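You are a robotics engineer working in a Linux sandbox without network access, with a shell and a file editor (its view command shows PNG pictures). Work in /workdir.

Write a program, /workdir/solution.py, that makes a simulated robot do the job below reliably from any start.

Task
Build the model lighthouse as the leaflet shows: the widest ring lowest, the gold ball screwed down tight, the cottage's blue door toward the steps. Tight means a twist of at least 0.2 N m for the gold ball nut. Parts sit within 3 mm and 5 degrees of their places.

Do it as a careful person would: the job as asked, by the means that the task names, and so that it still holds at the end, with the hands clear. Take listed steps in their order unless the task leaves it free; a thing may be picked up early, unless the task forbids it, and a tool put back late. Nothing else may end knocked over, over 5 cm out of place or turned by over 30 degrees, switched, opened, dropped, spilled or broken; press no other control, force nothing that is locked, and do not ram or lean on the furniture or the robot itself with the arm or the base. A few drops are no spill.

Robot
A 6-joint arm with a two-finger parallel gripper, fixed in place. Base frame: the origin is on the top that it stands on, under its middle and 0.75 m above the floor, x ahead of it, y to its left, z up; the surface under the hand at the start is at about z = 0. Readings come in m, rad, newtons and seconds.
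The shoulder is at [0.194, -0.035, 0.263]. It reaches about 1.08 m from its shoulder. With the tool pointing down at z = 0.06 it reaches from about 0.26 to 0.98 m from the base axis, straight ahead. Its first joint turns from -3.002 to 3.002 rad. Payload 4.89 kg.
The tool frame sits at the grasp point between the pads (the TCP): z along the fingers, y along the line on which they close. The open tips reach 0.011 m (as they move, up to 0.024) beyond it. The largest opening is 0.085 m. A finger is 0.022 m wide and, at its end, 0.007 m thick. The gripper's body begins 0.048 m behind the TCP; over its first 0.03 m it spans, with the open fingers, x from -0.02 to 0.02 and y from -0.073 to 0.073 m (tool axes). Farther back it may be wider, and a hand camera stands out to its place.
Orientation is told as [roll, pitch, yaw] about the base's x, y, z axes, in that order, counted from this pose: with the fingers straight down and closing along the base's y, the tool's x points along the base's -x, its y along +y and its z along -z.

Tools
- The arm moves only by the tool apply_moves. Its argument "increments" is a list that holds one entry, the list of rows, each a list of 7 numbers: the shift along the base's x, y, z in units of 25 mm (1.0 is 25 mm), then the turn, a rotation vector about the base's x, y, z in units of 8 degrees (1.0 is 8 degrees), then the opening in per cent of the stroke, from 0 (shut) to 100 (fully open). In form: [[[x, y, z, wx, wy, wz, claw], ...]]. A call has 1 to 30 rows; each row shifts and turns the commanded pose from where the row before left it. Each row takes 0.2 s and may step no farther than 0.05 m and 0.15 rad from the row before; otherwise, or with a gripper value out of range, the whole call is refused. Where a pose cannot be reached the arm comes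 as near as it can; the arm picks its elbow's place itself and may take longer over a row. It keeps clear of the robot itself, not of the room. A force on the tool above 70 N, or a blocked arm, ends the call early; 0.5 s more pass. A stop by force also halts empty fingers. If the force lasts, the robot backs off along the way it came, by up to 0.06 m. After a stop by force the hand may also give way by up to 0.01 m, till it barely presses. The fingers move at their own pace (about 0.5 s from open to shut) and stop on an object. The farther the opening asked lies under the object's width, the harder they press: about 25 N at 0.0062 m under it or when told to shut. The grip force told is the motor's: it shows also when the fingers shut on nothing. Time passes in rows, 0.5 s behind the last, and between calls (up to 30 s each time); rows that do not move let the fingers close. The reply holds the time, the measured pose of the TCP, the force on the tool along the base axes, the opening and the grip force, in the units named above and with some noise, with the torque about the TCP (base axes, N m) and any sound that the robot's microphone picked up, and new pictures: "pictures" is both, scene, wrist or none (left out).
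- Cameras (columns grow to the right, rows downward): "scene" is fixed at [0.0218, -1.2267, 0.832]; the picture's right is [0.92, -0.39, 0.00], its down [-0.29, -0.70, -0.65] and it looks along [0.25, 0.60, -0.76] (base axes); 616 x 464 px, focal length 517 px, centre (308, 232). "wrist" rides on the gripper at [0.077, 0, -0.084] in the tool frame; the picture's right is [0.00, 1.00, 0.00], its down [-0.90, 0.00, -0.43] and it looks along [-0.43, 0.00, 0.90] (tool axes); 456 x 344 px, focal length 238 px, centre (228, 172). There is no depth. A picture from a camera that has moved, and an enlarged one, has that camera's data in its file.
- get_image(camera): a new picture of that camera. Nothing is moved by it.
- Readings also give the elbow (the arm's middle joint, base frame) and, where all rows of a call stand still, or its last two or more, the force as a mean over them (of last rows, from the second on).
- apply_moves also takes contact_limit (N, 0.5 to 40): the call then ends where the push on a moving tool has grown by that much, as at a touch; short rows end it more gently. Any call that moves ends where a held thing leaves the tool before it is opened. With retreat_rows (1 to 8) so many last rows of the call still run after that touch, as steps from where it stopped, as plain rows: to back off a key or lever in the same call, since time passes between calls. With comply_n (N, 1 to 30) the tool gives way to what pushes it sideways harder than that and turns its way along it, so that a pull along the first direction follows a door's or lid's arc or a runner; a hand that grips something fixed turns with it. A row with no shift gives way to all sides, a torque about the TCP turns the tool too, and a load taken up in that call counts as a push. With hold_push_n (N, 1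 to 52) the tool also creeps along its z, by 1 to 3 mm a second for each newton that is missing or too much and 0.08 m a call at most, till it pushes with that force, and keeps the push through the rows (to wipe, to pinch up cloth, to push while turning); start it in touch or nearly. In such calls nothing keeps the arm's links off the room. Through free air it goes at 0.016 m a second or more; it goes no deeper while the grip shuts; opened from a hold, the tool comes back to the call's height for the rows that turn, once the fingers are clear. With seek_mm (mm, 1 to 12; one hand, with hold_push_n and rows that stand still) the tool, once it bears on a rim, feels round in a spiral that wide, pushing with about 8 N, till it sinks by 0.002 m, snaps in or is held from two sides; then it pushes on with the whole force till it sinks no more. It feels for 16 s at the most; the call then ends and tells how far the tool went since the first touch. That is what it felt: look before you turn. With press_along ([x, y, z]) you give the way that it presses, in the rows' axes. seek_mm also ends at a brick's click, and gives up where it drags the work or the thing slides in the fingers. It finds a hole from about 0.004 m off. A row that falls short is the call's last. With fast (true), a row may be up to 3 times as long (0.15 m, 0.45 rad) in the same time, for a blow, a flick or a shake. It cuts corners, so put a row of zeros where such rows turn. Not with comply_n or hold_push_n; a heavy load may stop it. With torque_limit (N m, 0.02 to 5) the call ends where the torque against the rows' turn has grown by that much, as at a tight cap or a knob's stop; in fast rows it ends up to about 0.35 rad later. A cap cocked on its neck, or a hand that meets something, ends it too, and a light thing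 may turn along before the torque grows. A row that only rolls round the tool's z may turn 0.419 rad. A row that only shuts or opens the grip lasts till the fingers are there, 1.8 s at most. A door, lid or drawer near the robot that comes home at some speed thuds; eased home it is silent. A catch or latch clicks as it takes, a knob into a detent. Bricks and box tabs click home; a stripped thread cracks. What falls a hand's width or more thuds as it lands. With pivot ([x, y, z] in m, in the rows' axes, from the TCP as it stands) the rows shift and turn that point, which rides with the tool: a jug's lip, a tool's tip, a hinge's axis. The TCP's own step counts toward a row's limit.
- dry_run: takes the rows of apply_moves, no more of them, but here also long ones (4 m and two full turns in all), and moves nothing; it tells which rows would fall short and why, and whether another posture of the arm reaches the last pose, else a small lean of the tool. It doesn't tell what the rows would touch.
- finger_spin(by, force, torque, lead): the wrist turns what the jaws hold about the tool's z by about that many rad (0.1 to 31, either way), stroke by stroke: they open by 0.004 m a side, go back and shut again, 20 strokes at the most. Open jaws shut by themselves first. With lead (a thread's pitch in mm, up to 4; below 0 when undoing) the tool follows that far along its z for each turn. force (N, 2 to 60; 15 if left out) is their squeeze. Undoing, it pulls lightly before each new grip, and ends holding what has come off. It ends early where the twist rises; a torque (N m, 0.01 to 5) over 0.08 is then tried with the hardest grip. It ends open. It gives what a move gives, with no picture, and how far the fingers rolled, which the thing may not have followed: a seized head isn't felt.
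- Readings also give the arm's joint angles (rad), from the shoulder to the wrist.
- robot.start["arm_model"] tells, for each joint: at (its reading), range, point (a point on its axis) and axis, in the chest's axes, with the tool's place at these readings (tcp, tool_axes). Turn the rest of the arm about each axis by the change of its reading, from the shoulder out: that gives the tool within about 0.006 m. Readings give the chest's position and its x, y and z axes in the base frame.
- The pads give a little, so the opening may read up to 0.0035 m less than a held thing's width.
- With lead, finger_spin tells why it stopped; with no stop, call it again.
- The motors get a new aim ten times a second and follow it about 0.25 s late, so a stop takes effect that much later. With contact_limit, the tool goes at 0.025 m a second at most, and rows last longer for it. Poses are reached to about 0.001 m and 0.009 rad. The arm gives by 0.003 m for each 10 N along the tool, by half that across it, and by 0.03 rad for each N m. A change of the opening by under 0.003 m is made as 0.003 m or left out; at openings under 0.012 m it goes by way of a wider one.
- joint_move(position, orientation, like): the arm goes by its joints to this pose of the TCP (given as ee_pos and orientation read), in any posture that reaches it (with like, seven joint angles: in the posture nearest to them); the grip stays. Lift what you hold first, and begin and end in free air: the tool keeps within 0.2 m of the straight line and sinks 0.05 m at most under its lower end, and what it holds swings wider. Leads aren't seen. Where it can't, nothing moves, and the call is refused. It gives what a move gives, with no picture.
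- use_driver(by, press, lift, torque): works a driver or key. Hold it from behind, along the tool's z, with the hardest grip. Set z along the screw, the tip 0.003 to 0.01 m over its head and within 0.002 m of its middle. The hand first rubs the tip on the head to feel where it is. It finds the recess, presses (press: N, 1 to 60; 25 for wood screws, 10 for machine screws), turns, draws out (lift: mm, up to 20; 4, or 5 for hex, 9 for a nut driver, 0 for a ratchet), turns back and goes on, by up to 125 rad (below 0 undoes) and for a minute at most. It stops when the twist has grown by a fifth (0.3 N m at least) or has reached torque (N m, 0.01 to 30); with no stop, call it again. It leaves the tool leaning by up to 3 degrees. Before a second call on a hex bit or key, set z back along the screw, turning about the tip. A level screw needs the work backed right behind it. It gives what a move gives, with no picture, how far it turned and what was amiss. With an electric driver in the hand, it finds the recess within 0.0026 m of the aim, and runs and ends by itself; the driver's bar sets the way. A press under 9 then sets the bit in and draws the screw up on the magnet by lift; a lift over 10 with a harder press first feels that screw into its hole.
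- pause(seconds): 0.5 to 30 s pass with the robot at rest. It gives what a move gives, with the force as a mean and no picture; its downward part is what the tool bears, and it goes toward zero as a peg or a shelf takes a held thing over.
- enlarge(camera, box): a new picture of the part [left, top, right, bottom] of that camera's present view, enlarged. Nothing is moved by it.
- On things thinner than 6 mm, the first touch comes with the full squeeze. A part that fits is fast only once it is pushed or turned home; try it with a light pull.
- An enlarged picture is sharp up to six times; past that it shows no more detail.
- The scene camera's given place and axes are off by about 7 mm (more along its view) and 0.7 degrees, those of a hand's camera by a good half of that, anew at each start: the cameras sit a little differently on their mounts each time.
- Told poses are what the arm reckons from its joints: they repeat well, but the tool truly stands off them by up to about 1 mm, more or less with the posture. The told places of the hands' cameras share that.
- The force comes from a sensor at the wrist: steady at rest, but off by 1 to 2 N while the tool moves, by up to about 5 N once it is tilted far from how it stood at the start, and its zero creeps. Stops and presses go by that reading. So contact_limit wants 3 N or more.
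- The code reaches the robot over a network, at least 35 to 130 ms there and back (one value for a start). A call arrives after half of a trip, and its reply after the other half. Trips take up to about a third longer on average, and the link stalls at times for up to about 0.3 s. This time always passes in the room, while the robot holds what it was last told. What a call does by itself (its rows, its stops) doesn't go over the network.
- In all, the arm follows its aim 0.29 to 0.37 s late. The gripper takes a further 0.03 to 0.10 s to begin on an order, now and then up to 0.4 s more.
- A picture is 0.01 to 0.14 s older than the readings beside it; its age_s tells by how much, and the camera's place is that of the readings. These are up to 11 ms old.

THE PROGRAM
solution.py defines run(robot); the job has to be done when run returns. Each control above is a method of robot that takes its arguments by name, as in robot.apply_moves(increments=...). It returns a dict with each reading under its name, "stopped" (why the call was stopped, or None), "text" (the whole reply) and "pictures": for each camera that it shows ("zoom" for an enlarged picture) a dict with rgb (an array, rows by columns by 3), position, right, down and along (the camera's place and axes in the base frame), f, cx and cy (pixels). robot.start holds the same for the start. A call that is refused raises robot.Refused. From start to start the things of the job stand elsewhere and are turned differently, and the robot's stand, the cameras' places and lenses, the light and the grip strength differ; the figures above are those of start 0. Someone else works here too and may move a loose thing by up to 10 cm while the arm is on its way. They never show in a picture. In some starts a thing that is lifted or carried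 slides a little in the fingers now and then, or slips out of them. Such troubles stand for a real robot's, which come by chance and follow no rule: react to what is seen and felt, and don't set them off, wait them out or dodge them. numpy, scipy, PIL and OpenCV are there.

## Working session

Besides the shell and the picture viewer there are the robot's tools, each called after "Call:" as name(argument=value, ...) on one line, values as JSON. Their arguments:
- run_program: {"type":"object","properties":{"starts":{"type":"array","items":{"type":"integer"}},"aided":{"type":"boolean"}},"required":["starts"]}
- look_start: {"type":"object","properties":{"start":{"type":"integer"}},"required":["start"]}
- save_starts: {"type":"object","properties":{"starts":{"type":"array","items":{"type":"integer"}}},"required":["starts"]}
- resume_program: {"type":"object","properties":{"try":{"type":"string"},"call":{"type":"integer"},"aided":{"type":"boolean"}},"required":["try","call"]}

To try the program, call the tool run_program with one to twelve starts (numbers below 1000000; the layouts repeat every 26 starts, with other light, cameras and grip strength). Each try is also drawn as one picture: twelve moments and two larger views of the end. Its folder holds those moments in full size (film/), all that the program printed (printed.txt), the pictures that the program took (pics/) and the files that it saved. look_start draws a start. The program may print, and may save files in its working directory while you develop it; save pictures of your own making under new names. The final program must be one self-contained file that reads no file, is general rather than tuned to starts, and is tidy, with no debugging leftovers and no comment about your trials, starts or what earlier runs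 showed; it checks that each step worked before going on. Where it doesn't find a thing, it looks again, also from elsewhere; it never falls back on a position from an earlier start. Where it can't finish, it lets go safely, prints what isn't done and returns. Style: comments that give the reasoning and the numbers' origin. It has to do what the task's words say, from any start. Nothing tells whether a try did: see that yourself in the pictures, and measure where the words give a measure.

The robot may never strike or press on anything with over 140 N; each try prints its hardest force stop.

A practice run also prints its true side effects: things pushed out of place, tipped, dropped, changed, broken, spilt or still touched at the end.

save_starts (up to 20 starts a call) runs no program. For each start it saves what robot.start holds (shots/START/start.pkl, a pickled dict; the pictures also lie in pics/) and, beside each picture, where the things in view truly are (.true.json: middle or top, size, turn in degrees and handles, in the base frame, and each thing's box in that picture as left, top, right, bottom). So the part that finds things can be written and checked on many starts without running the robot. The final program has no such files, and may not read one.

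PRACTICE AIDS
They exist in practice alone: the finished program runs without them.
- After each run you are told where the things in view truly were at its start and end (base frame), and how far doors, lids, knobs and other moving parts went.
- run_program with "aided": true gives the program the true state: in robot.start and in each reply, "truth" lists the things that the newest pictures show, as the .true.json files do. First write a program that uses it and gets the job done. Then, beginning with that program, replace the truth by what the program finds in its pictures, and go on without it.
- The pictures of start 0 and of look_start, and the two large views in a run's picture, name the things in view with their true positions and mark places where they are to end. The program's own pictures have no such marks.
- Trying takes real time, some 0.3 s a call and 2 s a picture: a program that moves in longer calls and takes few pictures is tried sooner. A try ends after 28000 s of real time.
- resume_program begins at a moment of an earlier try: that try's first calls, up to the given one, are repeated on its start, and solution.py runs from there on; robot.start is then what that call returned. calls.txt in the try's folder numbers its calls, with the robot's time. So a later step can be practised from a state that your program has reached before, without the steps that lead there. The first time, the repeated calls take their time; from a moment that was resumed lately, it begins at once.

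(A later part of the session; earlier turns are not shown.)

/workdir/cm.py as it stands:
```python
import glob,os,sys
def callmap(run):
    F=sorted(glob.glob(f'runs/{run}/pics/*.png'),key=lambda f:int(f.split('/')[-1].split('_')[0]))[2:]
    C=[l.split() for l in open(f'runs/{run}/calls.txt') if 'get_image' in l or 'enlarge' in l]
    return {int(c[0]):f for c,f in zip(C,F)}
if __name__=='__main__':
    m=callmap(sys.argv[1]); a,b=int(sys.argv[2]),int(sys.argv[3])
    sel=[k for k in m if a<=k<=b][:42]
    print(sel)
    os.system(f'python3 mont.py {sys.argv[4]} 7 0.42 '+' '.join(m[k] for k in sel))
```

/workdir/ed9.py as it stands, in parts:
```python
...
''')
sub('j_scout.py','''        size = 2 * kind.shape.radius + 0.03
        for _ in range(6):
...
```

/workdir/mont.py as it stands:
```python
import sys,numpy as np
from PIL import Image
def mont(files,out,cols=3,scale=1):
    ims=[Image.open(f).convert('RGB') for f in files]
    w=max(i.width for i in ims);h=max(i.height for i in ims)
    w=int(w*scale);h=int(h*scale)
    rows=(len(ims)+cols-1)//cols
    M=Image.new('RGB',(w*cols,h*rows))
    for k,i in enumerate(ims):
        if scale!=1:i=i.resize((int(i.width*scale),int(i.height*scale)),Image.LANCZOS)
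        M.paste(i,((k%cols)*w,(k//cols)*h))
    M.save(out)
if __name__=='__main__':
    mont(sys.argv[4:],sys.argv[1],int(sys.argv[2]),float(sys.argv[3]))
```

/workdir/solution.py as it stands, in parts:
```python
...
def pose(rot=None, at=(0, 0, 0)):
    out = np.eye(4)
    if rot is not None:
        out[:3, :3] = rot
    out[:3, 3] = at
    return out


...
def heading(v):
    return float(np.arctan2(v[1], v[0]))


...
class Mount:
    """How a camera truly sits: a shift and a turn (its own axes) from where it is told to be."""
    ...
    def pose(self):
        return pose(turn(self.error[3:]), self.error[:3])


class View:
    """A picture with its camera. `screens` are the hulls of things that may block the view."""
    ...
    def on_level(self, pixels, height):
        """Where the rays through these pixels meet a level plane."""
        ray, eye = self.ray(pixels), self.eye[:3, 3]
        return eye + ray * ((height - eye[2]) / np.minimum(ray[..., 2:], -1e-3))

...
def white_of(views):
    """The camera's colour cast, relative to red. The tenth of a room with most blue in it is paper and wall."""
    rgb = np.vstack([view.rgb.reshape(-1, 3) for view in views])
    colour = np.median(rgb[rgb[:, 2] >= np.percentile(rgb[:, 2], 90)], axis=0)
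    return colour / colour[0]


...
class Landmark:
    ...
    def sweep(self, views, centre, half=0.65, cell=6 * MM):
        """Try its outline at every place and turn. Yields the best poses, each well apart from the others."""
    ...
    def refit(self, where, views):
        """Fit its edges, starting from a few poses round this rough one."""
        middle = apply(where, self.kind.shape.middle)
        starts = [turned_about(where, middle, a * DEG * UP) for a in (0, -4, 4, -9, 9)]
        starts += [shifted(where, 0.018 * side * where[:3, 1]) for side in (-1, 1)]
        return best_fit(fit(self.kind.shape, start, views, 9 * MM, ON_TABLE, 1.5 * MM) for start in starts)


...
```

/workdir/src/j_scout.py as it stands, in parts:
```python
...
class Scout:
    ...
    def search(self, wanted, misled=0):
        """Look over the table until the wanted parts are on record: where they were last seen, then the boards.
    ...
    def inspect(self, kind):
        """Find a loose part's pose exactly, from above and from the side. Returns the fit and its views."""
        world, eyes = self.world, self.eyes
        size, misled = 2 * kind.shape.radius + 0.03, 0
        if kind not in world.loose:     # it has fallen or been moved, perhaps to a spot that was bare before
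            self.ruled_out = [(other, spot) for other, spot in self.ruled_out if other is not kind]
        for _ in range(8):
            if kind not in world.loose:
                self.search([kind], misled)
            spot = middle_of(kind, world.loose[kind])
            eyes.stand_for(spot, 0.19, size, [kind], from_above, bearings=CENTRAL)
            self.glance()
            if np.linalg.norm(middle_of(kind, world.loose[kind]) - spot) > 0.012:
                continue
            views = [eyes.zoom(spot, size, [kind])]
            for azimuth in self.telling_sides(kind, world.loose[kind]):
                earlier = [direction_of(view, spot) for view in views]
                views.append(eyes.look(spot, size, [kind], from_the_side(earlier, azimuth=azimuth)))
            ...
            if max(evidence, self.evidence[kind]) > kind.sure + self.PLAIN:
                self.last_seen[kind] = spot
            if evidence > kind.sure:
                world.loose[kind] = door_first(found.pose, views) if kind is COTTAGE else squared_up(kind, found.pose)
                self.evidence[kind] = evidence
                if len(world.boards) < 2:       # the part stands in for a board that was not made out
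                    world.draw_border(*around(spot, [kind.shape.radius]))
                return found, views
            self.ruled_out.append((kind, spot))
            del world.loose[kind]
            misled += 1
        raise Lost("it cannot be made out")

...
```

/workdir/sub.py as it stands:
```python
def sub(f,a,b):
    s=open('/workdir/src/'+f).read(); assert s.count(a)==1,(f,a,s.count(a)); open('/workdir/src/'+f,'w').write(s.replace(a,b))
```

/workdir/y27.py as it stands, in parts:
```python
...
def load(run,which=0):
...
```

View /workdir/mnut.png

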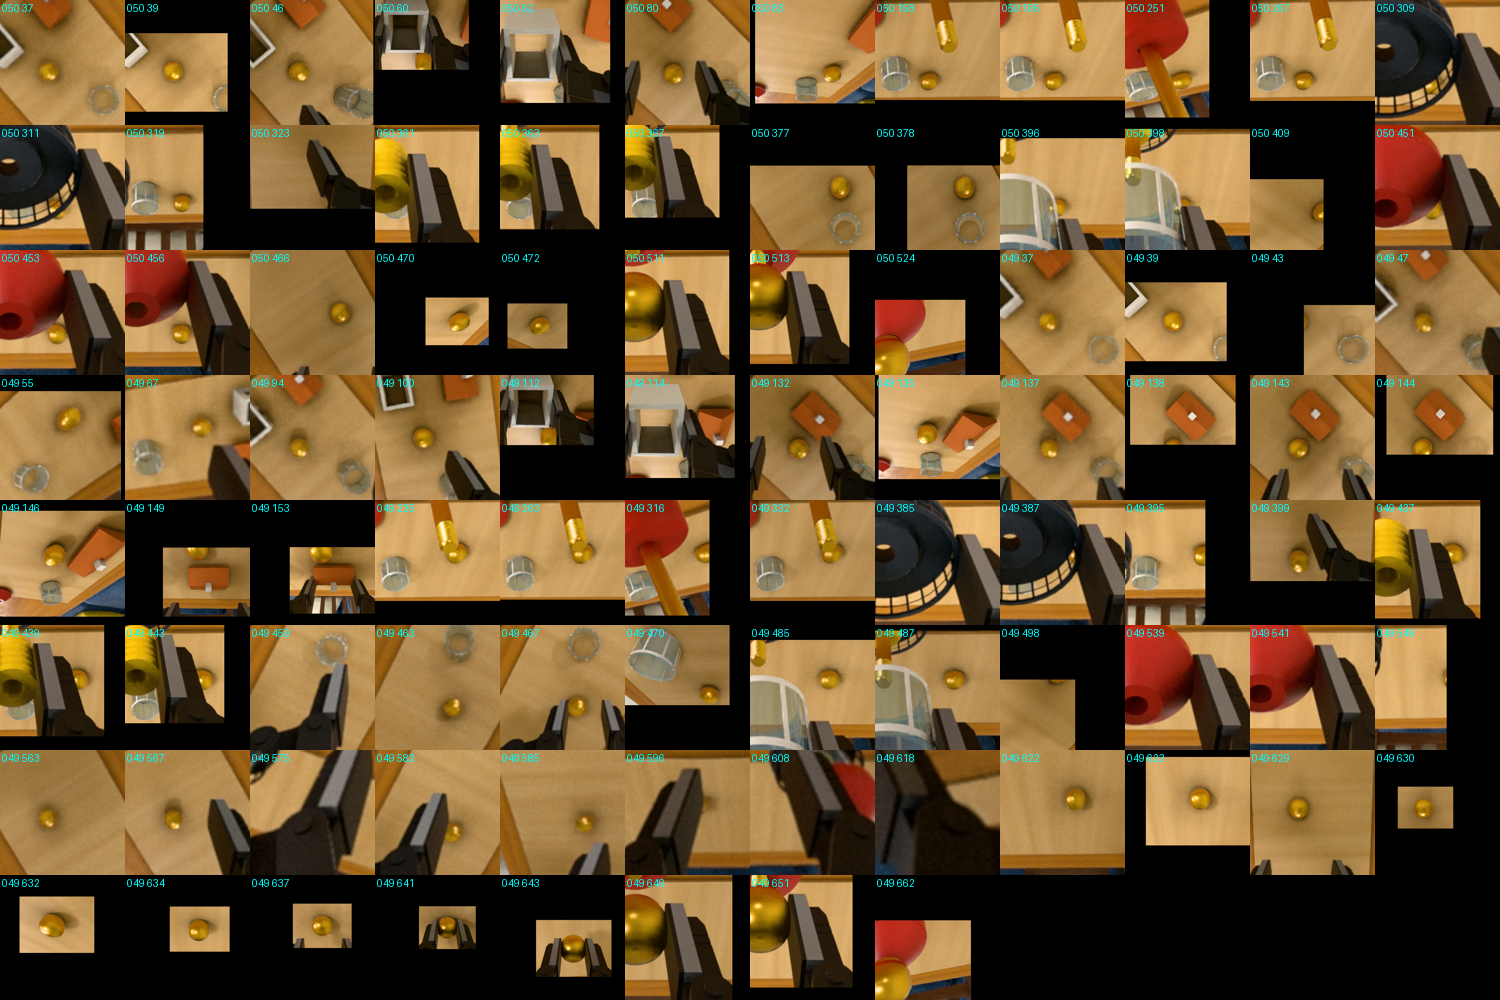

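```bash
cd /workdir && python3 - <<'E'
from sub import sub
sub('j_scout.py','''        size, misled = 2 * kind.shape.radius + 0.03, 0
        if kind not in world.loose:     # it has fallen or been moved, perhaps to a spot that was bare before
            self.ruled_out = [(other, spot) for other, spot in self.ruled_out if other is not kind]
        for _ in range(8):
            if kind not in world.loose:
                self.search([kind], misled)
''','''        size, refuted = 2 * kind.shape.radius + 0.03, []
        for _ in range(8):
            if kind not in world.loose:
                # It may have got to a spot that was bare before, or have been passed over in one poor picture.
                self.ruled_out = [(other, there) for other, there in self.ruled_out if other is not kind] + refuted
                self.search([kind], len(refuted))
''')
sub('j_scout.py','''            self.ruled_out.append((kind, spot))
            del world.loose[kind]
            misled += 1
''','''            refuted.append((kind, spot))
            del world.loose[kind]
''')
E
python3 final.py; cp solution.py final_v8.py; diff final_v7.py solution.py; python3 -c "import solution"
```

```text
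unused in edges {'eye'}
unused in skin {'step'}
unused attrs set()
unused globals [] []
2439 lines; long: []
1972,1974c1972
<         size, misled = 2 * kind.shape.radius + 0.03, 0
<         if kind not in world.loose:     # it has fallen or been moved, perhaps to a spot that was bare before
<             self.ruled_out = [(other, spot) for other, spot in self.ruled_out if other is not kind]
---
>         size, refuted = 2 * kind.shape.radius + 0.03, []
1977c1975,1977
<                 self.search([kind], misled)
---
>                 # It may have got to a spot that was bare before, or have been passed over in one poor picture.
>                 self.ruled_out = [(other, there) for other, there in self.ruled_out if other is not kind] + refuted
>                 self.search([kind], len(refuted))
2001c2001
<             self.ruled_out.append((kind, spot))
---
>             refuted.append((kind, spot))
2003d2002
<             misled += 1
```

Call:
run_program(starts=[1084,1085,1086,1087,1088,1089,1090,1091,1092,1093,1094,1095])

```text
start 1084: the program ran to its end; ended at 1320 s after 521 calls; force stops 0; side effects: none; picture: runs/051_start1084/film.png
truly, at the start (base frame, m): grey model rock middle [0.547, -0.271, 0.112], turned -128.0 degrees; widest white tower ring middle [0.44, 0.125, 0.02], turned -127.0 degrees; wide red tower ring middle [0.4, -0.138, 0.021], turned 135.0 degrees; middle white tower ring middle [0.518, 0.069, 0.021], turned 172.0 degrees; narrow red tower ring middle [0.44, -0.011, 0.021], turned 82.0 degrees; narrowest white tower ring middle [0.347, -0.043, 0.021], turned -45.0 degrees; gallery middle [0.548, -0.04, 0.015], turned 165.0 degrees; yellow lens middle [0.728, -0.49, 0.02], turned 167.0 degrees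; lantern glass middle [0.799, -0.496, 0.024], turned -111.0 degrees; round red roof middle [0.773, -0.386, 0.019], turned 168.0 degrees; white cottage middle [0.817, -0.325, 0.022], turned 153.0 degrees; cottage roof middle [0.927, -0.387, 0.025], turned 3.0 degrees; gold ball nut middle [0.862, -0.472, 0.02], turned -43.0 degrees; lighthouse ring board middle [0.438, -0.014, 0.004], turned -45.0 degrees; mosquito heater switch middle [0.757, -0.035, 0.025], turned to -7.0 degrees (shut -7.0, open 7.0); mosquito mat heater middle [0.797, -0.009, 0.028], turned -45.0 degrees
truly, at the end (base frame, m): grey model rock middle [0.549, -0.271, 0.112], turned -128.0 degrees; widest white tower ring middle [0.59, -0.247, 0.037], turned -137.0 degrees; wide red tower ring middle [0.59, -0.247, 0.063], turned 149.0 degrees; middle white tower ring middle [0.59, -0.247, 0.089], turned 141.0 degrees; narrow red tower ring middle [0.59, -0.247, 0.115], turned 60.0 degrees; gallery middle [0.59, -0.247, 0.162], turned 14.0 degrees; lantern glass middle [0.591, -0.248, 0.175], turned -100.0 degrees; round red roof middle [0.59, -0.247, 0.201], turned 173.0 degrees; white cottage middle [0.531, -0.32, 0.039], turned -128.0 degrees; cottage roof middle [0.531, -0.32, 0.065], turned 51.0 degrees; gold ball nut middle [0.59, -0.247, 0.223], turned -15.0 degrees
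truly, parts that move: mosquito heater switch turns from -7 (shut) to 7 (open) degrees: -7 at the start, -7 to -7 on the way, -7 at the end; desk fan speed dial turns from 0 (shut) to 120 (open) degrees: 0 at the start, 0 to 0 on the way, 0 at the end
The lighthouse is built, and its gold ball tightened to 0.35 N m.

start 1085: the program ran to its end; ended at 1225 s after 456 calls; force stops 0; side effects: none; picture: runs/051_start1085/film.png
truly, at the start (base frame, m): grey model rock middle [0.156, -0.57, 0.112], turned 74.0 degrees; widest white tower ring middle [0.368, -0.175, 0.02], turned 1.0 degrees; wide red tower ring middle [0.153, -0.294, 0.021], turned -102.0 degrees; middle white tower ring middle [0.354, -0.371, 0.019], turned 110.0 degrees; narrow red tower ring middle [0.25, -0.226, 0.021], turned -90.0 degrees; narrowest white tower ring middle [0.314, -0.257, 0.021], turned 84.0 degrees; gallery middle [0.25, -0.314, 0.016], turned -90.0 degrees; yellow lens middle [0.142, -0.843, 0.02], turned 83.0 degrees; lantern glass middle [0.11, -0.793, 0.021], turned -129.0 degrees; round red roof middle [0.229, -0.793, 0.019], turned -52.0 degrees; white cottage middle [0.326, -0.756, 0.021], turned -100.0 degrees; cottage roof middle [0.362, -0.857, 0.025], turned 83.0 degrees; gold ball nut middle [0.301, -0.858, 0.02], turned -3.0 degrees
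truly, at the end (base frame, m): grey model rock middle [0.156, -0.57, 0.112], turned 74.0 degrees; widest white tower ring middle [0.127, -0.608, 0.037], turned -2.0 degrees; wide red tower ring middle [0.126, -0.609, 0.063], turned -91.0 degrees; middle white tower ring middle [0.127, -0.609, 0.089], turned 94.0 degrees; narrow red tower ring middle [0.126, -0.608, 0.115], turned -102.0 degrees; narrowest white tower ring middle [0.126, -0.608, 0.141], turned 53.0 degrees; gallery middle [0.126, -0.609, 0.162], turned -107.0 degrees; lantern glass middle [0.126, -0.609, 0.175], turned -177.0 degrees; round red roof middle [0.126, -0.608, 0.201], turned -50.0 degrees; white cottage middle [0.153, -0.518, 0.039], turned 74.0 degrees; cottage roof middle [0.153, -0.518, 0.065], turned 74.0 degrees; gold ball nut middle [0.127, -0.608, 0.223], turned -12.0 degrees; lighthouse ring board middle [0.25, -0.27, 0.004], turned -90.0 degrees
truly, parts that move: mosquito heater switch turns from -7 (shut) to 7 (open) degrees: -7 at the start, -7 to -7 on the way, -7 at the end; desk fan speed dial turns from 0 (shut) to 120 (open) degrees: 0 at the start, 0 to 0 on the way, 0 at the end
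The lighthouse is built, and its gold ball tightened to 0.35 N m.

start 1086: the program ran to its end; ended at 1422 s after 544 calls; force stops 0; side effects: none; picture: runs/051_start1086/film.png
truly, at the start (base frame, m): grey model rock middle [0.576, -0.282, 0.112], turned 1.0 degrees; widest white tower ring middle [0.493, 0.11, 0.021], turned 20.0 degrees; wide red tower ring middle [0.396, -0.145, 0.021], turned 13.0 degrees; middle white tower ring middle [0.591, 0.016, 0.021], turned -135.0 degrees; narrow red tower ring middle [0.426, -0.001, 0.021], turned -45.0 degrees; narrowest white tower ring middle [0.365, -0.061, 0.021], turned -45.0 degrees; gallery middle [0.486, -0.106, 0.016], turned 165.0 degrees; yellow lens middle [0.967, -0.326, 0.009], turned -35.0 degrees; lantern glass middle [0.785, -0.559, 0.021], turned -50.0 degrees; round red roof middle [0.733, -0.455, 0.019], turned 152.0 degrees; white cottage middle [0.895, -0.304, 0.023], turned -13.0 degrees; cottage roof middle [0.94, -0.395, 0.025], turned 46.0 degrees; gold ball nut middle [0.836, -0.339, 0.02], turned -22.0 degrees; lighthouse ring board middle [0.457, -0.032, 0.004], turned -45.0 degrees; mosquito heater switch middle [0.757, -0.035, 0.025], turned to -7.0 degrees (shut -7.0, open 7.0); mosquito mat heater middle [0.797, -0.009, 0.028], turned -45.0 degrees
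truly, at the end (base frame, m): grey model rock middle [0.573, -0.281, 0.112], turned 1.0 degrees; widest white tower ring middle [0.529, -0.265, 0.037], turned -38.0 degrees; wide red tower ring middle [0.528, -0.265, 0.063], turned 54.0 degrees; middle white tower ring middle [0.529, -0.265, 0.089], turned -165.0 degrees; narrow red tower ring middle [0.529, -0.265, 0.115], turned -73.0 degrees; narrowest white tower ring middle [0.529, -0.265, 0.141], turned -48.0 degrees; gallery middle [0.529, -0.266, 0.162], turned 150.0 degrees; yellow lens middle [0.529, -0.266, 0.175], turned -21.0 degrees; lantern glass middle [0.53, -0.266, 0.175], turned -4.0 degrees; round red roof middle [0.529, -0.265, 0.201], turned 158.0 degrees; white cottage middle [0.623, -0.262, 0.039], turned 1.0 degrees; cottage roof middle [0.623, -0.263, 0.065], turned 1.0 degrees; gold ball nut middle [0.529, -0.265, 0.223], turned -37.0 degrees; lighthouse ring board middle [0.457, -0.032, 0.004], turned -45.0 degrees
truly, parts that move: mosquito heater switch turns from -7 (shut) to 7 (open) degrees: -7 at the start, -7 to -7 on the way, -7 at the end; desk fan vanes turns from 0 (shut) to 180 (open) degrees: 0 at the start, 0 to 0 on the way, 0 at the end; desk fan speed dial turns from 0 (shut) to 120 (open) degrees: 0 at the start, 0 to 0 on the way, 0 at the end
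Trouble with the gallery: it did not go down onto its seat.
The lighthouse is built, and its gold ball tightened to 0.35 N m.

start 1087: the program ran to its end; ended at 1318 s after 512 calls; force stops 0; side effects: none; picture: runs/051_start1087/film.png
truly, at the start (base frame, m): grey model rock middle [0.258, -0.607, 0.112], turned 177.0 degrees; widest white tower ring middle [0.385, -0.276, 0.021], turned -90.0 degrees; wide red tower ring middle [0.192, -0.361, 0.021], turned -144.0 degrees; middle white tower ring middle [0.404, -0.353, 0.021], turned 179.0 degrees; narrow red tower ring middle [0.3, -0.276, 0.021], turned -90.0 degrees; narrowest white tower ring middle [0.215, -0.276, 0.021], turned -90.0 degrees; gallery middle [0.3, -0.364, 0.016], turned -90.0 degrees; yellow lens middle [0.363, -0.886, 0.02], turned 106.0 degrees; lantern glass middle [0.256, -0.951, 0.024], turned 22.0 degrees; round red roof middle [0.273, -0.865, 0.019], turned 106.0 degrees; white cottage middle [0.392, -0.813, 0.022], turned -157.0 degrees; cottage roof middle [0.443, -0.92, 0.021], turned 85.0 degrees; gold ball nut middle [0.174, -0.883, 0.02], turned 128.0 degrees; desk fan vanes middle [0.445, 0.01, 0.265], turned to 0.0 degrees (shut 0.0, open 180.0); desk fan middle [0.485, 0.021, 0.2], turned -75.0 degrees; desk fan plug middle [0.688, -0.17, 0.15], turned -90.0 degrees
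truly, at the end (base frame, m): grey model rock middle [0.187, -0.594, 0.112], turned -179.0 degrees; widest white tower ring middle [0.232, -0.611, 0.037], turned -64.0 degrees; wide red tower ring middle [0.232, -0.611, 0.063], turned -148.0 degrees; middle white tower ring middle [0.232, -0.612, 0.089], turned 150.0 degrees; narrow red tower ring middle [0.232, -0.611, 0.115], turned -115.0 degrees; gallery middle [0.232, -0.611, 0.162], turned -105.0 degrees; lantern glass middle [0.231, -0.612, 0.175], turned 26.0 degrees; round red roof middle [0.232, -0.611, 0.201], turned 107.0 degrees; white cottage middle [0.138, -0.612, 0.039], turned -180.0 degrees; cottage roof middle [0.138, -0.611, 0.065], turned -180.0 degrees; gold ball nut middle [0.232, -0.611, 0.223], turned 126.0 degrees
truly, parts that move: desk fan vanes turns from 0 (shut) to 180 (open) degrees: 0 at the start, 0 to 0 on the way, 0 at the end; mosquito heater switch turns from -7 (shut) to 7 (open) degrees: -7 at the start, -7 to -7 on the way, -7 at the end
The lighthouse is built, and its gold ball tightened to 0.35 N m.

start 1088: the program ran to its end; ended at 1315 s after 512 calls; force stops 0; side effects: none; picture: runs/051_start1088/film.png
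truly, at the start (base frame, m): grey model rock middle [0.6, -0.326, 0.112], turned -132.0 degrees; widest white tower ring middle [0.482, 0.066, 0.021], turned 135.0 degrees; wide red tower ring middle [0.436, -0.141, 0.021], turned -167.0 degrees; middle white tower ring middle [0.577, -0.004, 0.021], turned -77.0 degrees; narrow red tower ring middle [0.423, -0.009, 0.021], turned -43.0 degrees; narrowest white tower ring middle [0.364, -0.071, 0.021], turned -43.0 degrees; gallery middle [0.487, -0.07, 0.016], turned -43.0 degrees; yellow lens middle [0.692, -0.442, 0.009], turned -138.0 degrees; lantern glass middle [0.841, -0.402, 0.024], turned 128.0 degrees; round red roof middle [0.787, -0.47, 0.019], turned 52.0 degrees; white cottage middle [0.873, -0.275, 0.02], turned -32.0 degrees; cottage roof middle [0.952, -0.378, 0.025], turned -175.0 degrees; gold ball nut middle [0.851, -0.5, 0.02], turned -41.0 degrees; lighthouse ring board middle [0.455, -0.04, 0.004], turned -43.0 degrees; mosquito heater switch middle [0.757, -0.035, 0.025], turned to -7.0 degrees (shut -7.0, open 7.0)
truly, at the end (base frame, m): grey model rock middle [0.601, -0.325, 0.112], turned -132.0 degrees; widest white tower ring middle [0.643, -0.303, 0.037], turned 174.0 degrees; wide red tower ring middle [0.643, -0.304, 0.063], turned -145.0 degrees; middle white tower ring middle [0.644, -0.304, 0.089], turned -105.0 degrees; narrow red tower ring middle [0.643, -0.304, 0.115], turned -64.0 degrees; narrowest white tower ring middle [0.644, -0.304, 0.141], turned -45.0 degrees; gallery middle [0.644, -0.304, 0.162], turned -58.0 degrees; lantern glass middle [0.644, -0.304, 0.175], turned 127.0 degrees; round red roof middle [0.643, -0.304, 0.201], turned 60.0 degrees; white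 cottage middle [0.58, -0.373, 0.039], turned -132.0 degrees; cottage roof middle [0.58, -0.373, 0.065], turned -132.0 degrees; gold ball nut middle [0.643, -0.304, 0.223], turned -44.0 degrees
truly, parts that move: mosquito heater switch turns from -7 (shut) to 7 (open) degrees: -7 at the start, -7 to -7 on the way, -7 at the end; desk fan vanes turns from 0 (shut) to 180 (open) degrees: 0 at the start, 0 to 0 on the way, 0 at the end
The lighthouse is built, and its gold ball tightened to 0.35 N m.

start 1089: the program ran to its end; ended at 1203 s after 486 calls; force stops 0; side effects: none; picture: runs/051_start1089/film.png
truly, at the start (base frame, m): grey model rock middle [0.25, -0.653, 0.112], turned -110.0 degrees; widest white tower ring middle [0.398, -0.236, 0.021], turned -125.0 degrees; wide red tower ring middle [0.185, -0.347, 0.021], turned 14.0 degrees; middle white tower ring middle [0.408, -0.391, 0.021], turned 50.0 degrees; narrow red tower ring middle [0.3, -0.276, 0.021], turned -90.0 degrees; narrowest white tower ring middle [0.198, -0.277, 0.021], turned 2.0 degrees; gallery middle [0.3, -0.364, 0.016], turned -90.0 degrees; yellow lens middle [0.217, -0.893, 0.02], turned -160.0 degrees; lantern glass middle [0.218, -0.947, 0.024], turned -87.0 degrees; round red roof middle [0.298, -0.857, 0.019], turned -87.0 degrees; white cottage middle [0.421, -0.826, 0.023], turned -4.0 degrees; cottage roof middle [0.398, -0.921, 0.025], turned 9.0 degrees; gold ball nut middle [0.189, -0.851, 0.02], turned -149.0 degrees; lighthouse ring board middle [0.3, -0.32, 0.004], turned -90.0 degrees; desk fan vanes middle [0.445, 0.01, 0.265], turned to 0.0 degrees (shut 0.0, open 180.0); mosquito mat heater plug middle [0.688, -0.4,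 0.15], turned -90.0 degrees
truly, at the end (base frame, m): grey model rock middle [0.187, -0.667, 0.112], turned -109.0 degrees; widest white tower ring middle [0.218, -0.63, 0.037], turned 131.0 degrees; wide red tower ring middle [0.217, -0.631, 0.063], turned -25.0 degrees; middle white tower ring middle [0.218, -0.63, 0.089], turned 18.0 degrees; narrow red tower ring middle [0.217, -0.631, 0.115], turned -120.0 degrees; narrowest white tower ring middle [0.217, -0.631, 0.141], turned 0.0 degrees; gallery middle [0.218, -0.631, 0.162], turned -113.0 degrees; lantern glass middle [0.217, -0.631, 0.175], turned -102.0 degrees; round red roof middle [0.218, -0.631, 0.201], turned -92.0 degrees; white cottage middle [0.187, -0.72, 0.039], turned -109.0 degrees; cottage roof middle [0.187, -0.719, 0.065], turned 70.0 degrees; gold ball nut middle [0.217, -0.63, 0.223], turned -151.0 degrees; lighthouse ring board middle [0.3, -0.32, 0.004], turned -90.0 degrees
truly, parts that move: desk fan vanes turns from 0 (shut) to 180 (open) degrees: 0 at the start, 0 to 0 on the way, 0 at the end; mosquito heater switch turns from -7 (shut) to 7 (open) degrees: -7 at the start, -7 to -7 on the way, -7 at the end; desk fan speed dial turns from 0 (shut) to 120 (open) degrees: 0 at the start, 0 to 0 on the way, 0 at the end
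The lighthouse is built, and its gold ball tightened to 0.35 N m.

start 1090: the program ran to its end; ended at 1713 s after 619 calls; force stops 0; side effects: none; picture: runs/051_start1090/film.png
truly, at the start (base frame, m): grey model rock middle [0.565, -0.265, 0.112], turned 100.0 degrees; widest white tower ring middle [0.481, 0.06, 0.021], turned -49.0 degrees; wide red tower ring middle [0.397, -0.126, 0.021], turned 176.0 degrees; middle white tower ring middle [0.572, -0.009, 0.021], turned -45.0 degrees; narrow red tower ring middle [0.417, 0.004, 0.021], turned -49.0 degrees; narrowest white tower ring middle [0.353, -0.051, 0.021], turned -49.0 degrees; gallery middle [0.484, -0.074, 0.016], turned -56.0 degrees; yellow lens middle [0.743, -0.481, 0.02], turned -12.0 degrees; lantern glass middle [0.766, -0.533, 0.021], turned 42.0 degrees; round red roof middle [0.822, -0.403, 0.019], turned -9.0 degrees; white cottage middle [0.862, -0.289, 0.023], turned 9.0 degrees; cottage roof middle [0.938, -0.382, 0.025], turned 49.0 degrees; gold ball nut middle [0.942, -0.288, 0.013], turned 175.0 degrees; lighthouse ring board middle [0.446, -0.029, 0.004], turned -49.0 degrees
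truly, at the end (base frame, m): grey model rock middle [0.564, -0.267, 0.112], turned 99.0 degrees; widest white tower ring middle [0.553, -0.313, 0.037], turned -77.0 degrees; wide red tower ring middle [0.554, -0.313, 0.063], turned -169.0 degrees; middle white tower ring middle [0.553, -0.313, 0.089], turned -79.0 degrees; narrow red tower ring middle [0.554, -0.314, 0.115], turned -85.0 degrees; narrowest white tower ring middle [0.554, -0.313, 0.141], turned -71.0 degrees; gallery middle [0.554, -0.313, 0.162], turned -80.0 degrees; lantern glass middle [0.554, -0.314, 0.175], turned 81.0 degrees; round red roof middle [0.554, -0.314, 0.201], turned -17.0 degrees; white cottage middle [0.54, -0.22, 0.039], turned 99.0 degrees; cottage roof middle [0.54, -0.221, 0.065], turned 99.0 degrees; gold ball nut middle [0.554, -0.313, 0.223], turned -103.0 degrees
truly, parts that move: mosquito heater switch turns from -7 (shut) to 7 (open) degrees: -7 at the start, -7 to -7 on the way, -7 at the end; desk fan speed dial turns from 0 (shut) to 120 (open) degrees: 0 at the start, 0 to 0 on the way, 0 at the end
Trouble with the narrowest white ring: it has been moved.
The lighthouse is built, and its gold ball tightened to 0.35 N m.

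start 1091: the program ran to its end; ended at 1251 s after 492 calls; force stops 0; side effects: none; picture: runs/051_start1091/film.png
truly, at the start (base frame, m): grey model rock middle [0.18, -0.561, 0.112], turned 71.0 degrees; widest white tower ring middle [0.397, -0.213, 0.021], turned -119.0 degrees; wide red tower ring middle [0.167, -0.344, 0.021], turned 179.0 degrees; middle white tower ring middle [0.38, -0.348, 0.021], turned 136.0 degrees; narrow red tower ring middle [0.304, -0.239, 0.021], turned 26.0 degrees; narrowest white tower ring middle [0.195, -0.233, 0.021], turned -90.0 degrees; gallery middle [0.283, -0.363, 0.016], turned 119.0 degrees; yellow lens middle [0.236, -0.765, 0.02], turned -73.0 degrees; lantern glass middle [0.223, -0.884, 0.024], turned -86.0 degrees; round red roof middle [0.301, -0.792, 0.019], turned -86.0 degrees; white cottage middle [0.391, -0.784, 0.023], turned 4.0 degrees; cottage roof middle [0.397, -0.872, 0.025], turned 4.0 degrees; gold ball nut middle [0.271, -0.853, 0.02], turned -73.0 degrees
truly, at the end (base frame, m): grey model rock middle [0.179, -0.561, 0.112], turned 71.0 degrees; widest white tower ring middle [0.149, -0.598, 0.037], turned -138.0 degrees; wide red tower ring middle [0.148, -0.597, 0.063], turned -158.0 degrees; middle white tower ring middle [0.148, -0.598, 0.089], turned 103.0 degrees; narrow red tower ring middle [0.148, -0.598, 0.115], turned 22.0 degrees; narrowest white tower ring middle [0.149, -0.598, 0.141], turned -91.0 degrees; gallery middle [0.148, -0.598, 0.162], turned 98.0 degrees; lantern glass middle [0.148, -0.599, 0.175], turned -86.0 degrees; round red roof middle [0.149, -0.598, 0.201], turned -93.0 degrees; white cottage middle [0.18, -0.51, 0.039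], turned 71.0 degrees; cottage roof middle [0.18, -0.51, 0.065], turned 71.0 degrees; gold ball nut middle [0.149, -0.598, 0.223], turned -90.0 degrees
truly, parts that move: mosquito heater switch turns from -7 (shut) to 7 (open) degrees: -7 at the start, -7 to -7 on the way, -7 at the end
Trouble with the narrow red ring: it slipped out of the fingers.
The lighthouse is built, and its gold ball tightened to 0.35 N m.

start 1092: the program ran to its end; ended at 81 s after 23 calls; force stops 0; side effects: none; picture: runs/051_start1092/film.png
truly, at the start (base frame, m): grey model rock middle [0.221, -0.579, 0.112], turned -135.0 degrees; widest white tower ring middle [0.381, -0.253, 0.019], turned 5.0 degrees; wide red tower ring middle [0.129, -0.361, 0.021], turned 100.0 degrees; middle white tower ring middle [0.389, -0.364, 0.019], turned 175.0 degrees; narrow red tower ring middle [0.241, -0.274, 0.021], turned -83.0 degrees; narrowest white tower ring middle [0.156, -0.283, 0.021], turned -83.0 degrees; gallery middle [0.251, -0.361, 0.016], turned -83.0 degrees; yellow lens middle [0.156, -0.891, 0.02], turned 176.0 degrees; lantern glass middle [0.169, -0.934, 0.024], turned -83.0 degrees; round red roof middle [0.21, -0.845, 0.019], turned -136.0 degrees; white cottage middle [0.332, -0.826, 0.023], turned 7.0 degrees; cottage roof middle [0.336, -0.893, 0.025], turned 130.0 degrees; gold ball nut middle [0.127, -0.811, 0.02], turned -145.0 degrees
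truly, at the end (base frame, m): grey model rock middle [0.221, -0.579, 0.112], turned -135.0 degrees; widest white tower ring middle [0.381, -0.253, 0.019], turned 5.0 degrees; wide red tower ring middle [0.129, -0.361, 0.021], turned 100.0 degrees; middle white tower ring middle [0.389, -0.364, 0.019], turned 175.0 degrees; narrow red tower ring middle [0.241, -0.274, 0.021], turned -83.0 degrees; narrowest white tower ring middle [0.156, -0.283, 0.021], turned -83.0 degrees; gallery middle [0.251, -0.361, 0.016], turned -83.0 degrees; yellow lens middle [0.156, -0.891, 0.02], turned 176.0 degrees; lantern glass middle [0.169, -0.934, 0.024], turned -83.0 degrees; round red roof middle [0.21, -0.845, 0.019], turned -136.0 degrees; white cottage middle [0.332, -0.826, 0.023], turned 7.0 degrees; cottage roof middle [0.336, -0.893, 0.025], turned 130.0 degrees; gold ball nut middle [0.127, -0.811, 0.02], turned -145.0 degrees; lighthouse ring board middle [0.246, -0.317, 0.004], turned -83.0 degrees
truly, parts that move: mosquito heater switch turns from -7 (shut) to 7 (open) degrees: -7 at the start, -7 to -7 on the way, -7 at the end
Stopped: the rock or the leaflet is not to be seen. Not fitted: cottage, cottage roof, widest white ring, wide red ring, middle white ring, narrow red ring, narrowest white ring, gallery, lens, lantern glass, round roof, gold ball nut

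start 1093: the program ran to its end; ended at 1570 s after 604 calls; force stops 0; side effects: none; picture: runs/051_start1093/film.png
truly, at the start (base frame, m): grey model rock middle [0.099, -0.668, 0.112], turned -136.0 degrees; widest white tower ring middle [0.31, -0.246, 0.021], turned 117.0 degrees; wide red tower ring middle [0.072, -0.379, 0.021], turned -101.0 degrees; middle white tower ring middle [0.335, -0.351, 0.019], turned 86.0 degrees; narrow red tower ring middle [0.196, -0.282, 0.021], turned -89.0 degrees; narrowest white tower ring middle [0.081, -0.298, 0.021], turned -32.0 degrees; gallery middle [0.197, -0.37, 0.016], turned -89.0 degrees; yellow lens middle [0.221, -0.947, 0.02], turned 178.0 degrees; lantern glass middle [0.11, -0.95, 0.024], turned -90.0 degrees; round red roof middle [0.178, -0.858, 0.019], turned -180.0 degrees; white cottage middle [0.29, -0.834, 0.023], turned -160.0 degrees; cottage roof middle [0.298, -0.937, 0.025], turned -86.0 degrees; gold ball nut middle [0.003, -0.896, 0.013], turned -100.0 degrees; lighthouse ring board middle [0.196, -0.326, 0.004], turned -89.0 degrees; mosquito heater switch middle [0.41, -0.56, 0.025], turned to -7.0 degrees (shut -7.0, open 7.0); mosquito mat heater middle [0.458, -0.57, 0.028], turned -90.0 degrees
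truly, at the end (base frame, m): grey model rock middle [0.101, -0.667, 0.112], turned -136.0 degrees; widest white tower ring middle [0.145, -0.649, 0.037], turned 146.0 degrees; wide red tower ring middle [0.145, -0.649, 0.063], turned -60.0 degrees; middle white tower ring middle [0.145, -0.649, 0.089], turned 52.0 degrees; narrow red tower ring middle [0.145, -0.649, 0.115], turned -85.0 degrees; narrowest white tower ring middle [0.144, -0.649, 0.141], turned -41.0 degrees; gallery middle [0.145, -0.649, 0.162], turned -95.0 degrees; lantern glass middle [0.145, -0.65, 0.175], turned -79.0 degrees; round red roof middle [0.145, -0.649, 0.201], turned -170.0 degrees; white cottage middle [0.077, -0.714, 0.039], turned -136.0 degrees; cottage roof middle [0.077, -0.714, 0.065], turned 44.0 degrees; gold ball nut middle [0.145, -0.649, 0.223], turned 77.0 degrees; lighthouse ring board middle [0.196, -0.326, 0.004], turned -89.0 degrees
truly, parts that move: mosquito heater switch turns from -7 (shut) to 7 (open) degrees: -7 at the start, -7 to -7 on the way, -7 at the end; desk fan vanes turns from 0 (shut) to 180 (open) degrees: 0 at the start, 0 to 0 on the way, 0 at the end; desk fan speed dial turns from 0 (shut) to 120 (open) degrees: 0 at the start, 0 to 0 on the way, 0 at the end
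Trouble with the wide red ring: it slipped out of the fingers.
Trouble with the gold ball nut: it slipped out of the fingers.
The lighthouse is built, and its gold ball tightened to 0.35 N m.

start 1094: the program ran to its end; ended at 1344 s after 588 calls; force stops 0; side effects: none; picture: runs/051_start1094/film.png
truly, at the start (base frame, m): grey model rock middle [0.269, -0.598, 0.112], turned 103.0 degrees; widest white tower ring middle [0.423, -0.23, 0.021], turned 71.0 degrees; wide red tower ring middle [0.215, -0.314, 0.021], turned -90.0 degrees; middle white tower ring middle [0.396, -0.338, 0.021], turned -89.0 degrees; narrow red tower ring middle [0.3, -0.226, 0.021], turned -90.0 degrees; narrowest white tower ring middle [0.234, -0.23, 0.021], turned 138.0 degrees; gallery middle [0.3, -0.314, 0.016], turned -90.0 degrees; yellow lens middle [0.231, -0.85, 0.02], turned 5.0 degrees; lantern glass middle [0.21, -0.9, 0.024], turned -90.0 degrees; round red roof middle [0.306, -0.792, 0.019], turned 11.0 degrees; white cottage middle [0.411, -0.833, 0.023], turned 53.0 degrees; cottage roof middle [0.176, -0.833, 0.025], turned 8.0 degrees; gold ball nut middle [0.29, -0.862, 0.02], turned -137.0 degrees; lighthouse ring board middle [0.3, -0.27, 0.004], turned -90.0 degrees
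truly, at the end (base frame, m): grey model rock middle [0.364, -0.591, 0.112], turned 105.0 degrees; widest white tower ring middle [0.36, -0.638, 0.037], turned -16.0 degrees; wide red tower ring middle [0.359, -0.639, 0.063], turned -27.0 degrees; middle white tower ring middle [0.359, -0.639, 0.089], turned -104.0 degrees; narrow red tower ring middle [0.359, -0.638, 0.115], turned -92.0 degrees; narrowest white tower ring middle [0.359, -0.639, 0.141], turned 149.0 degrees; gallery middle [0.359, -0.638, 0.162], turned -97.0 degrees; yellow lens middle [0.359, -0.639, 0.175], turned 24.0 degrees; lantern glass middle [0.359, -0.639, 0.175], turned -61.0 degrees; round red roof middle [0.359, -0.639, 0.201], turned 24.0 degrees; white cottage middle [0.335, -0.548, 0.039], turned 105.0 degrees; cottage roof middle [0.335, -0.548, 0.065], turned -75.0 degrees; gold ball nut middle [0.359, -0.638, 0.223], turned -139.0 degrees; lighthouse ring board middle [0.3, -0.27, 0.004], turned -90.0 degrees
truly, parts that move: mosquito heater switch turns from -7 (shut) to 7 (open) degrees: -7 at the start, -7 to -7 on the way, -7 at the end
Trouble with the middle white ring: it slipped out of the fingers.
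Trouble with the lantern glass: it did not go down onto its seat.
The lighthouse is built, and its gold ball tightened to 0.35 N m.

start 1095: the program ran to its end; ended at 1499 s after 582 calls; force stops 0; side effects: none; picture: runs/051_start1095/film.png
truly, at the start (base frame, m): grey model rock middle [0.185, -0.619, 0.112], turned -98.0 degrees; widest white tower ring middle [0.391, -0.222, 0.019], turned 72.0 degrees; wide red tower ring middle [0.173, -0.325, 0.021], turned 94.0 degrees; middle white tower ring middle [0.343, -0.351, 0.021], turned -97.0 degrees; narrow red tower ring middle [0.241, -0.235, 0.021], turned 113.0 degrees; narrowest white tower ring middle [0.146, -0.232, 0.021], turned 69.0 degrees; gallery middle [0.248, -0.311, 0.016], turned -93.0 degrees; yellow lens middle [0.15, -0.75, 0.009], turned 180.0 degrees; lantern glass middle [0.144, -0.825, 0.024], turned 159.0 degrees; round red roof middle [0.221, -0.835, 0.019], turned 165.0 degrees; white cottage middle [0.35, -0.787, 0.023], turned -138.0 degrees; cottage roof middle [0.335, -0.902, 0.025], turned 0.0 degrees; gold ball nut middle [0.269, -0.909, 0.02], turned -143.0 degrees; mosquito heater switch middle [0.46, -0.51, 0.025], turned to -7.0 degrees (shut -7.0, open 7.0); mosquito mat heater middle [0.508, -0.52, 0.028], turned -90.0 degrees; lighthouse ring board middle [0.25, -0.267, 0.004], turned -93.0 degrees
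truly, at the end (base frame, m): grey model rock middle [0.185, -0.617, 0.112], turned -98.0 degrees; widest white tower ring middle [0.208, -0.575, 0.037], turned -9.0 degrees; wide red tower ring middle [0.209, -0.575, 0.063], turned 112.0 degrees; middle white tower ring middle [0.208, -0.576, 0.089], turned -114.0 degrees; narrow red tower ring middle [0.208, -0.576, 0.115], turned 112.0 degrees; narrowest white tower ring middle [0.208, -0.576, 0.141], turned 73.0 degrees; gallery middle [0.208, -0.576, 0.162], turned -99.0 degrees; lantern glass middle [0.208, -0.577, 0.175], turned 172.0 degrees; round red roof middle [0.208, -0.576, 0.201], turned 174.0 degrees; white cottage middle [0.195, -0.669, 0.039], turned -98.0 degrees; cottage roof middle [0.195, -0.669, 0.065], turned 82.0 degrees; gold ball nut middle [0.208, -0.576, 0.223], turned -64.0 degrees; lighthouse ring board middle [0.25, -0.267, 0.004], turned -93.0 degrees
truly, parts that move: mosquito heater switch turns from -7 (shut) to 7 (open) degrees: -7 at the start, -7 to -7 on the way, -7 at the end; desk fan vanes turns from 0 (shut) to 180 (open) degrees: 0 at the start, 0 to 0 on the way, 0 at the end
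Trouble with the narrowest white ring: the arm did not arrive (the pose is out of reach).
Trouble with the narrowest white ring: it has been moved.
Trouble with the gold ball nut: it slipped out of the fingers.
The lighthouse is built, and its gold ball tightened to 0.35 N m.
```

```bash
cd /workdir; cmp solution.py final_v8.py && echo v8; cat runs/051_start1092/calls.txt | awk '{printf "%s:%s ",$1,$4}'; echo; python3 - <<'E'
from cm import callmap
import os,glob
m=callmap('051_start1092')
os.system('python3 mont.py m1092.png 4 0.8 '+' '.join(m[k] for k in sorted(m))+' '+sorted(glob.glob('runs/051_start1092/pics/*wrist.png'))[0])
E
cat > z2.py <<'E'
import json,sys,itertools,numpy as np
from PIL import Image
import solution as S
from cm import callmap
np.set_printoptions(precision=3,suppress=True)
def V(f):
    j=json.load(open(f.replace('.png','.json'))); j['rgb']=np.array(Image.open(f).convert('RGB'))
    return S.View(j,S.Mount())
import glob
run=sys.argv[1]
m=callmap(run)
sc=V(sorted(glob.glob(f'runs/{run}/pics/*scene.png'))[0]); mid=sc.on_level(sc.centre,0); print('middle',mid)
views=[V(m[k]) for k in sorted(m)][:10]
for n in (4,10):
    print('views',n,'white',S.white_of(views[:n]))
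    for name,sign in (('rock',S.ROCK_SIGN),('leaflet',S.LEAFLET_SIGN),('board',S.BOARD_SIGN)):
        for share,where in itertools.islice(sign.sweep(views[:n],mid),3):
            f=sign.refit(where,views[:n])
            print(' ',name,round(share,2),where[:2,3],round(S.heading(where[:3,0])/S.DEG),'edges',round(f.score,2),f.pose[:2,3],round(S.heading(f.pose[:3,0])/S.DEG))
E
python3 z2.py 051_start1092
```

```text
v8
1:apply_moves 2:apply_moves 3:apply_moves 4:get_image 5:apply_moves 6:get_image 7:apply_moves 8:get_image 9:apply_moves 10:get_image 11:apply_moves 12:get_image 13:apply_moves 14:get_image 15:apply_moves 16:get_image 17:apply_moves 18:get_image 19:apply_moves 20:get_image 21:apply_moves 22:get_image 23:apply_moves 
middle [ 0.258 -0.637  0.   ]
views 4 white [1.    0.949 0.856]
  rock 0.96 [ 0.258 -0.553] -128 edges 0.28 [ 0.262 -0.553] -134
  rock 0.88 [ 0.186 -0.595] 40 edges 0.13 [ 0.19  -0.588] 36
  rock 0.71 [ 0.366 -0.013] 84 edges 0.16 [ 0.388 -0.004] 75
  leaflet 0.76 [ 0.414 -0.847] 4 edges 0.51 [ 0.416 -0.83 ] 0
  leaflet 0.7 [ 0.408 -0.781] 4 edges 0.33 [ 0.416 -0.76 ] 0
  leaflet 0.61 [ 0.42  -0.715] -12 edges 0.25 [ 0.416 -0.733] 0
  board 0.95 [ 0.27  -0.883] 4 edges 0.65 [ 0.264 -0.885] 8
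  board 0.75 [ 0.258 -0.313] 4 edges 0.52 [ 0.254 -0.313] 8
  board 0.53 [ 0.156 -0.319] 4 edges 0.42 [ 0.144 -0.327] 7
views 10 white [1.    0.946 0.853]
  rock 0.99 [ 0.264 -0.553] -136 edges 0.28 [ 0.265 -0.551] -136
  rock 0.95 [ 0.186 -0.595] 40 edges 0.14 [ 0.186 -0.587] 35
  rock 0.69 [ 0.372 -0.013] 80 edges 0.18 [ 0.364 -0.012] 67
  leaflet 0.8 [ 0.42  -0.829] -4 edges 0.38 [ 0.425 -0.834] -1
  leaflet 0.61 [ 0.432 -0.895] 0 edges 0.24 [ 0.434 -0.919] 2
  leaflet 0.6 [ 0.426 -0.739] -4 edges 0.24 [ 0.426 -0.749] 0
  board 0.95 [ 0.258 -0.877] 12 edges 0.45 [ 0.254 -0.875] 7
  board 0.83 [ 0.246 -0.319] 4 edges 0.39 [ 0.253 -0.318] 7
  board 0.54 [ 0.33  -0.865] 12 edges 0.29 [ 0.331 -0.866] 7
```

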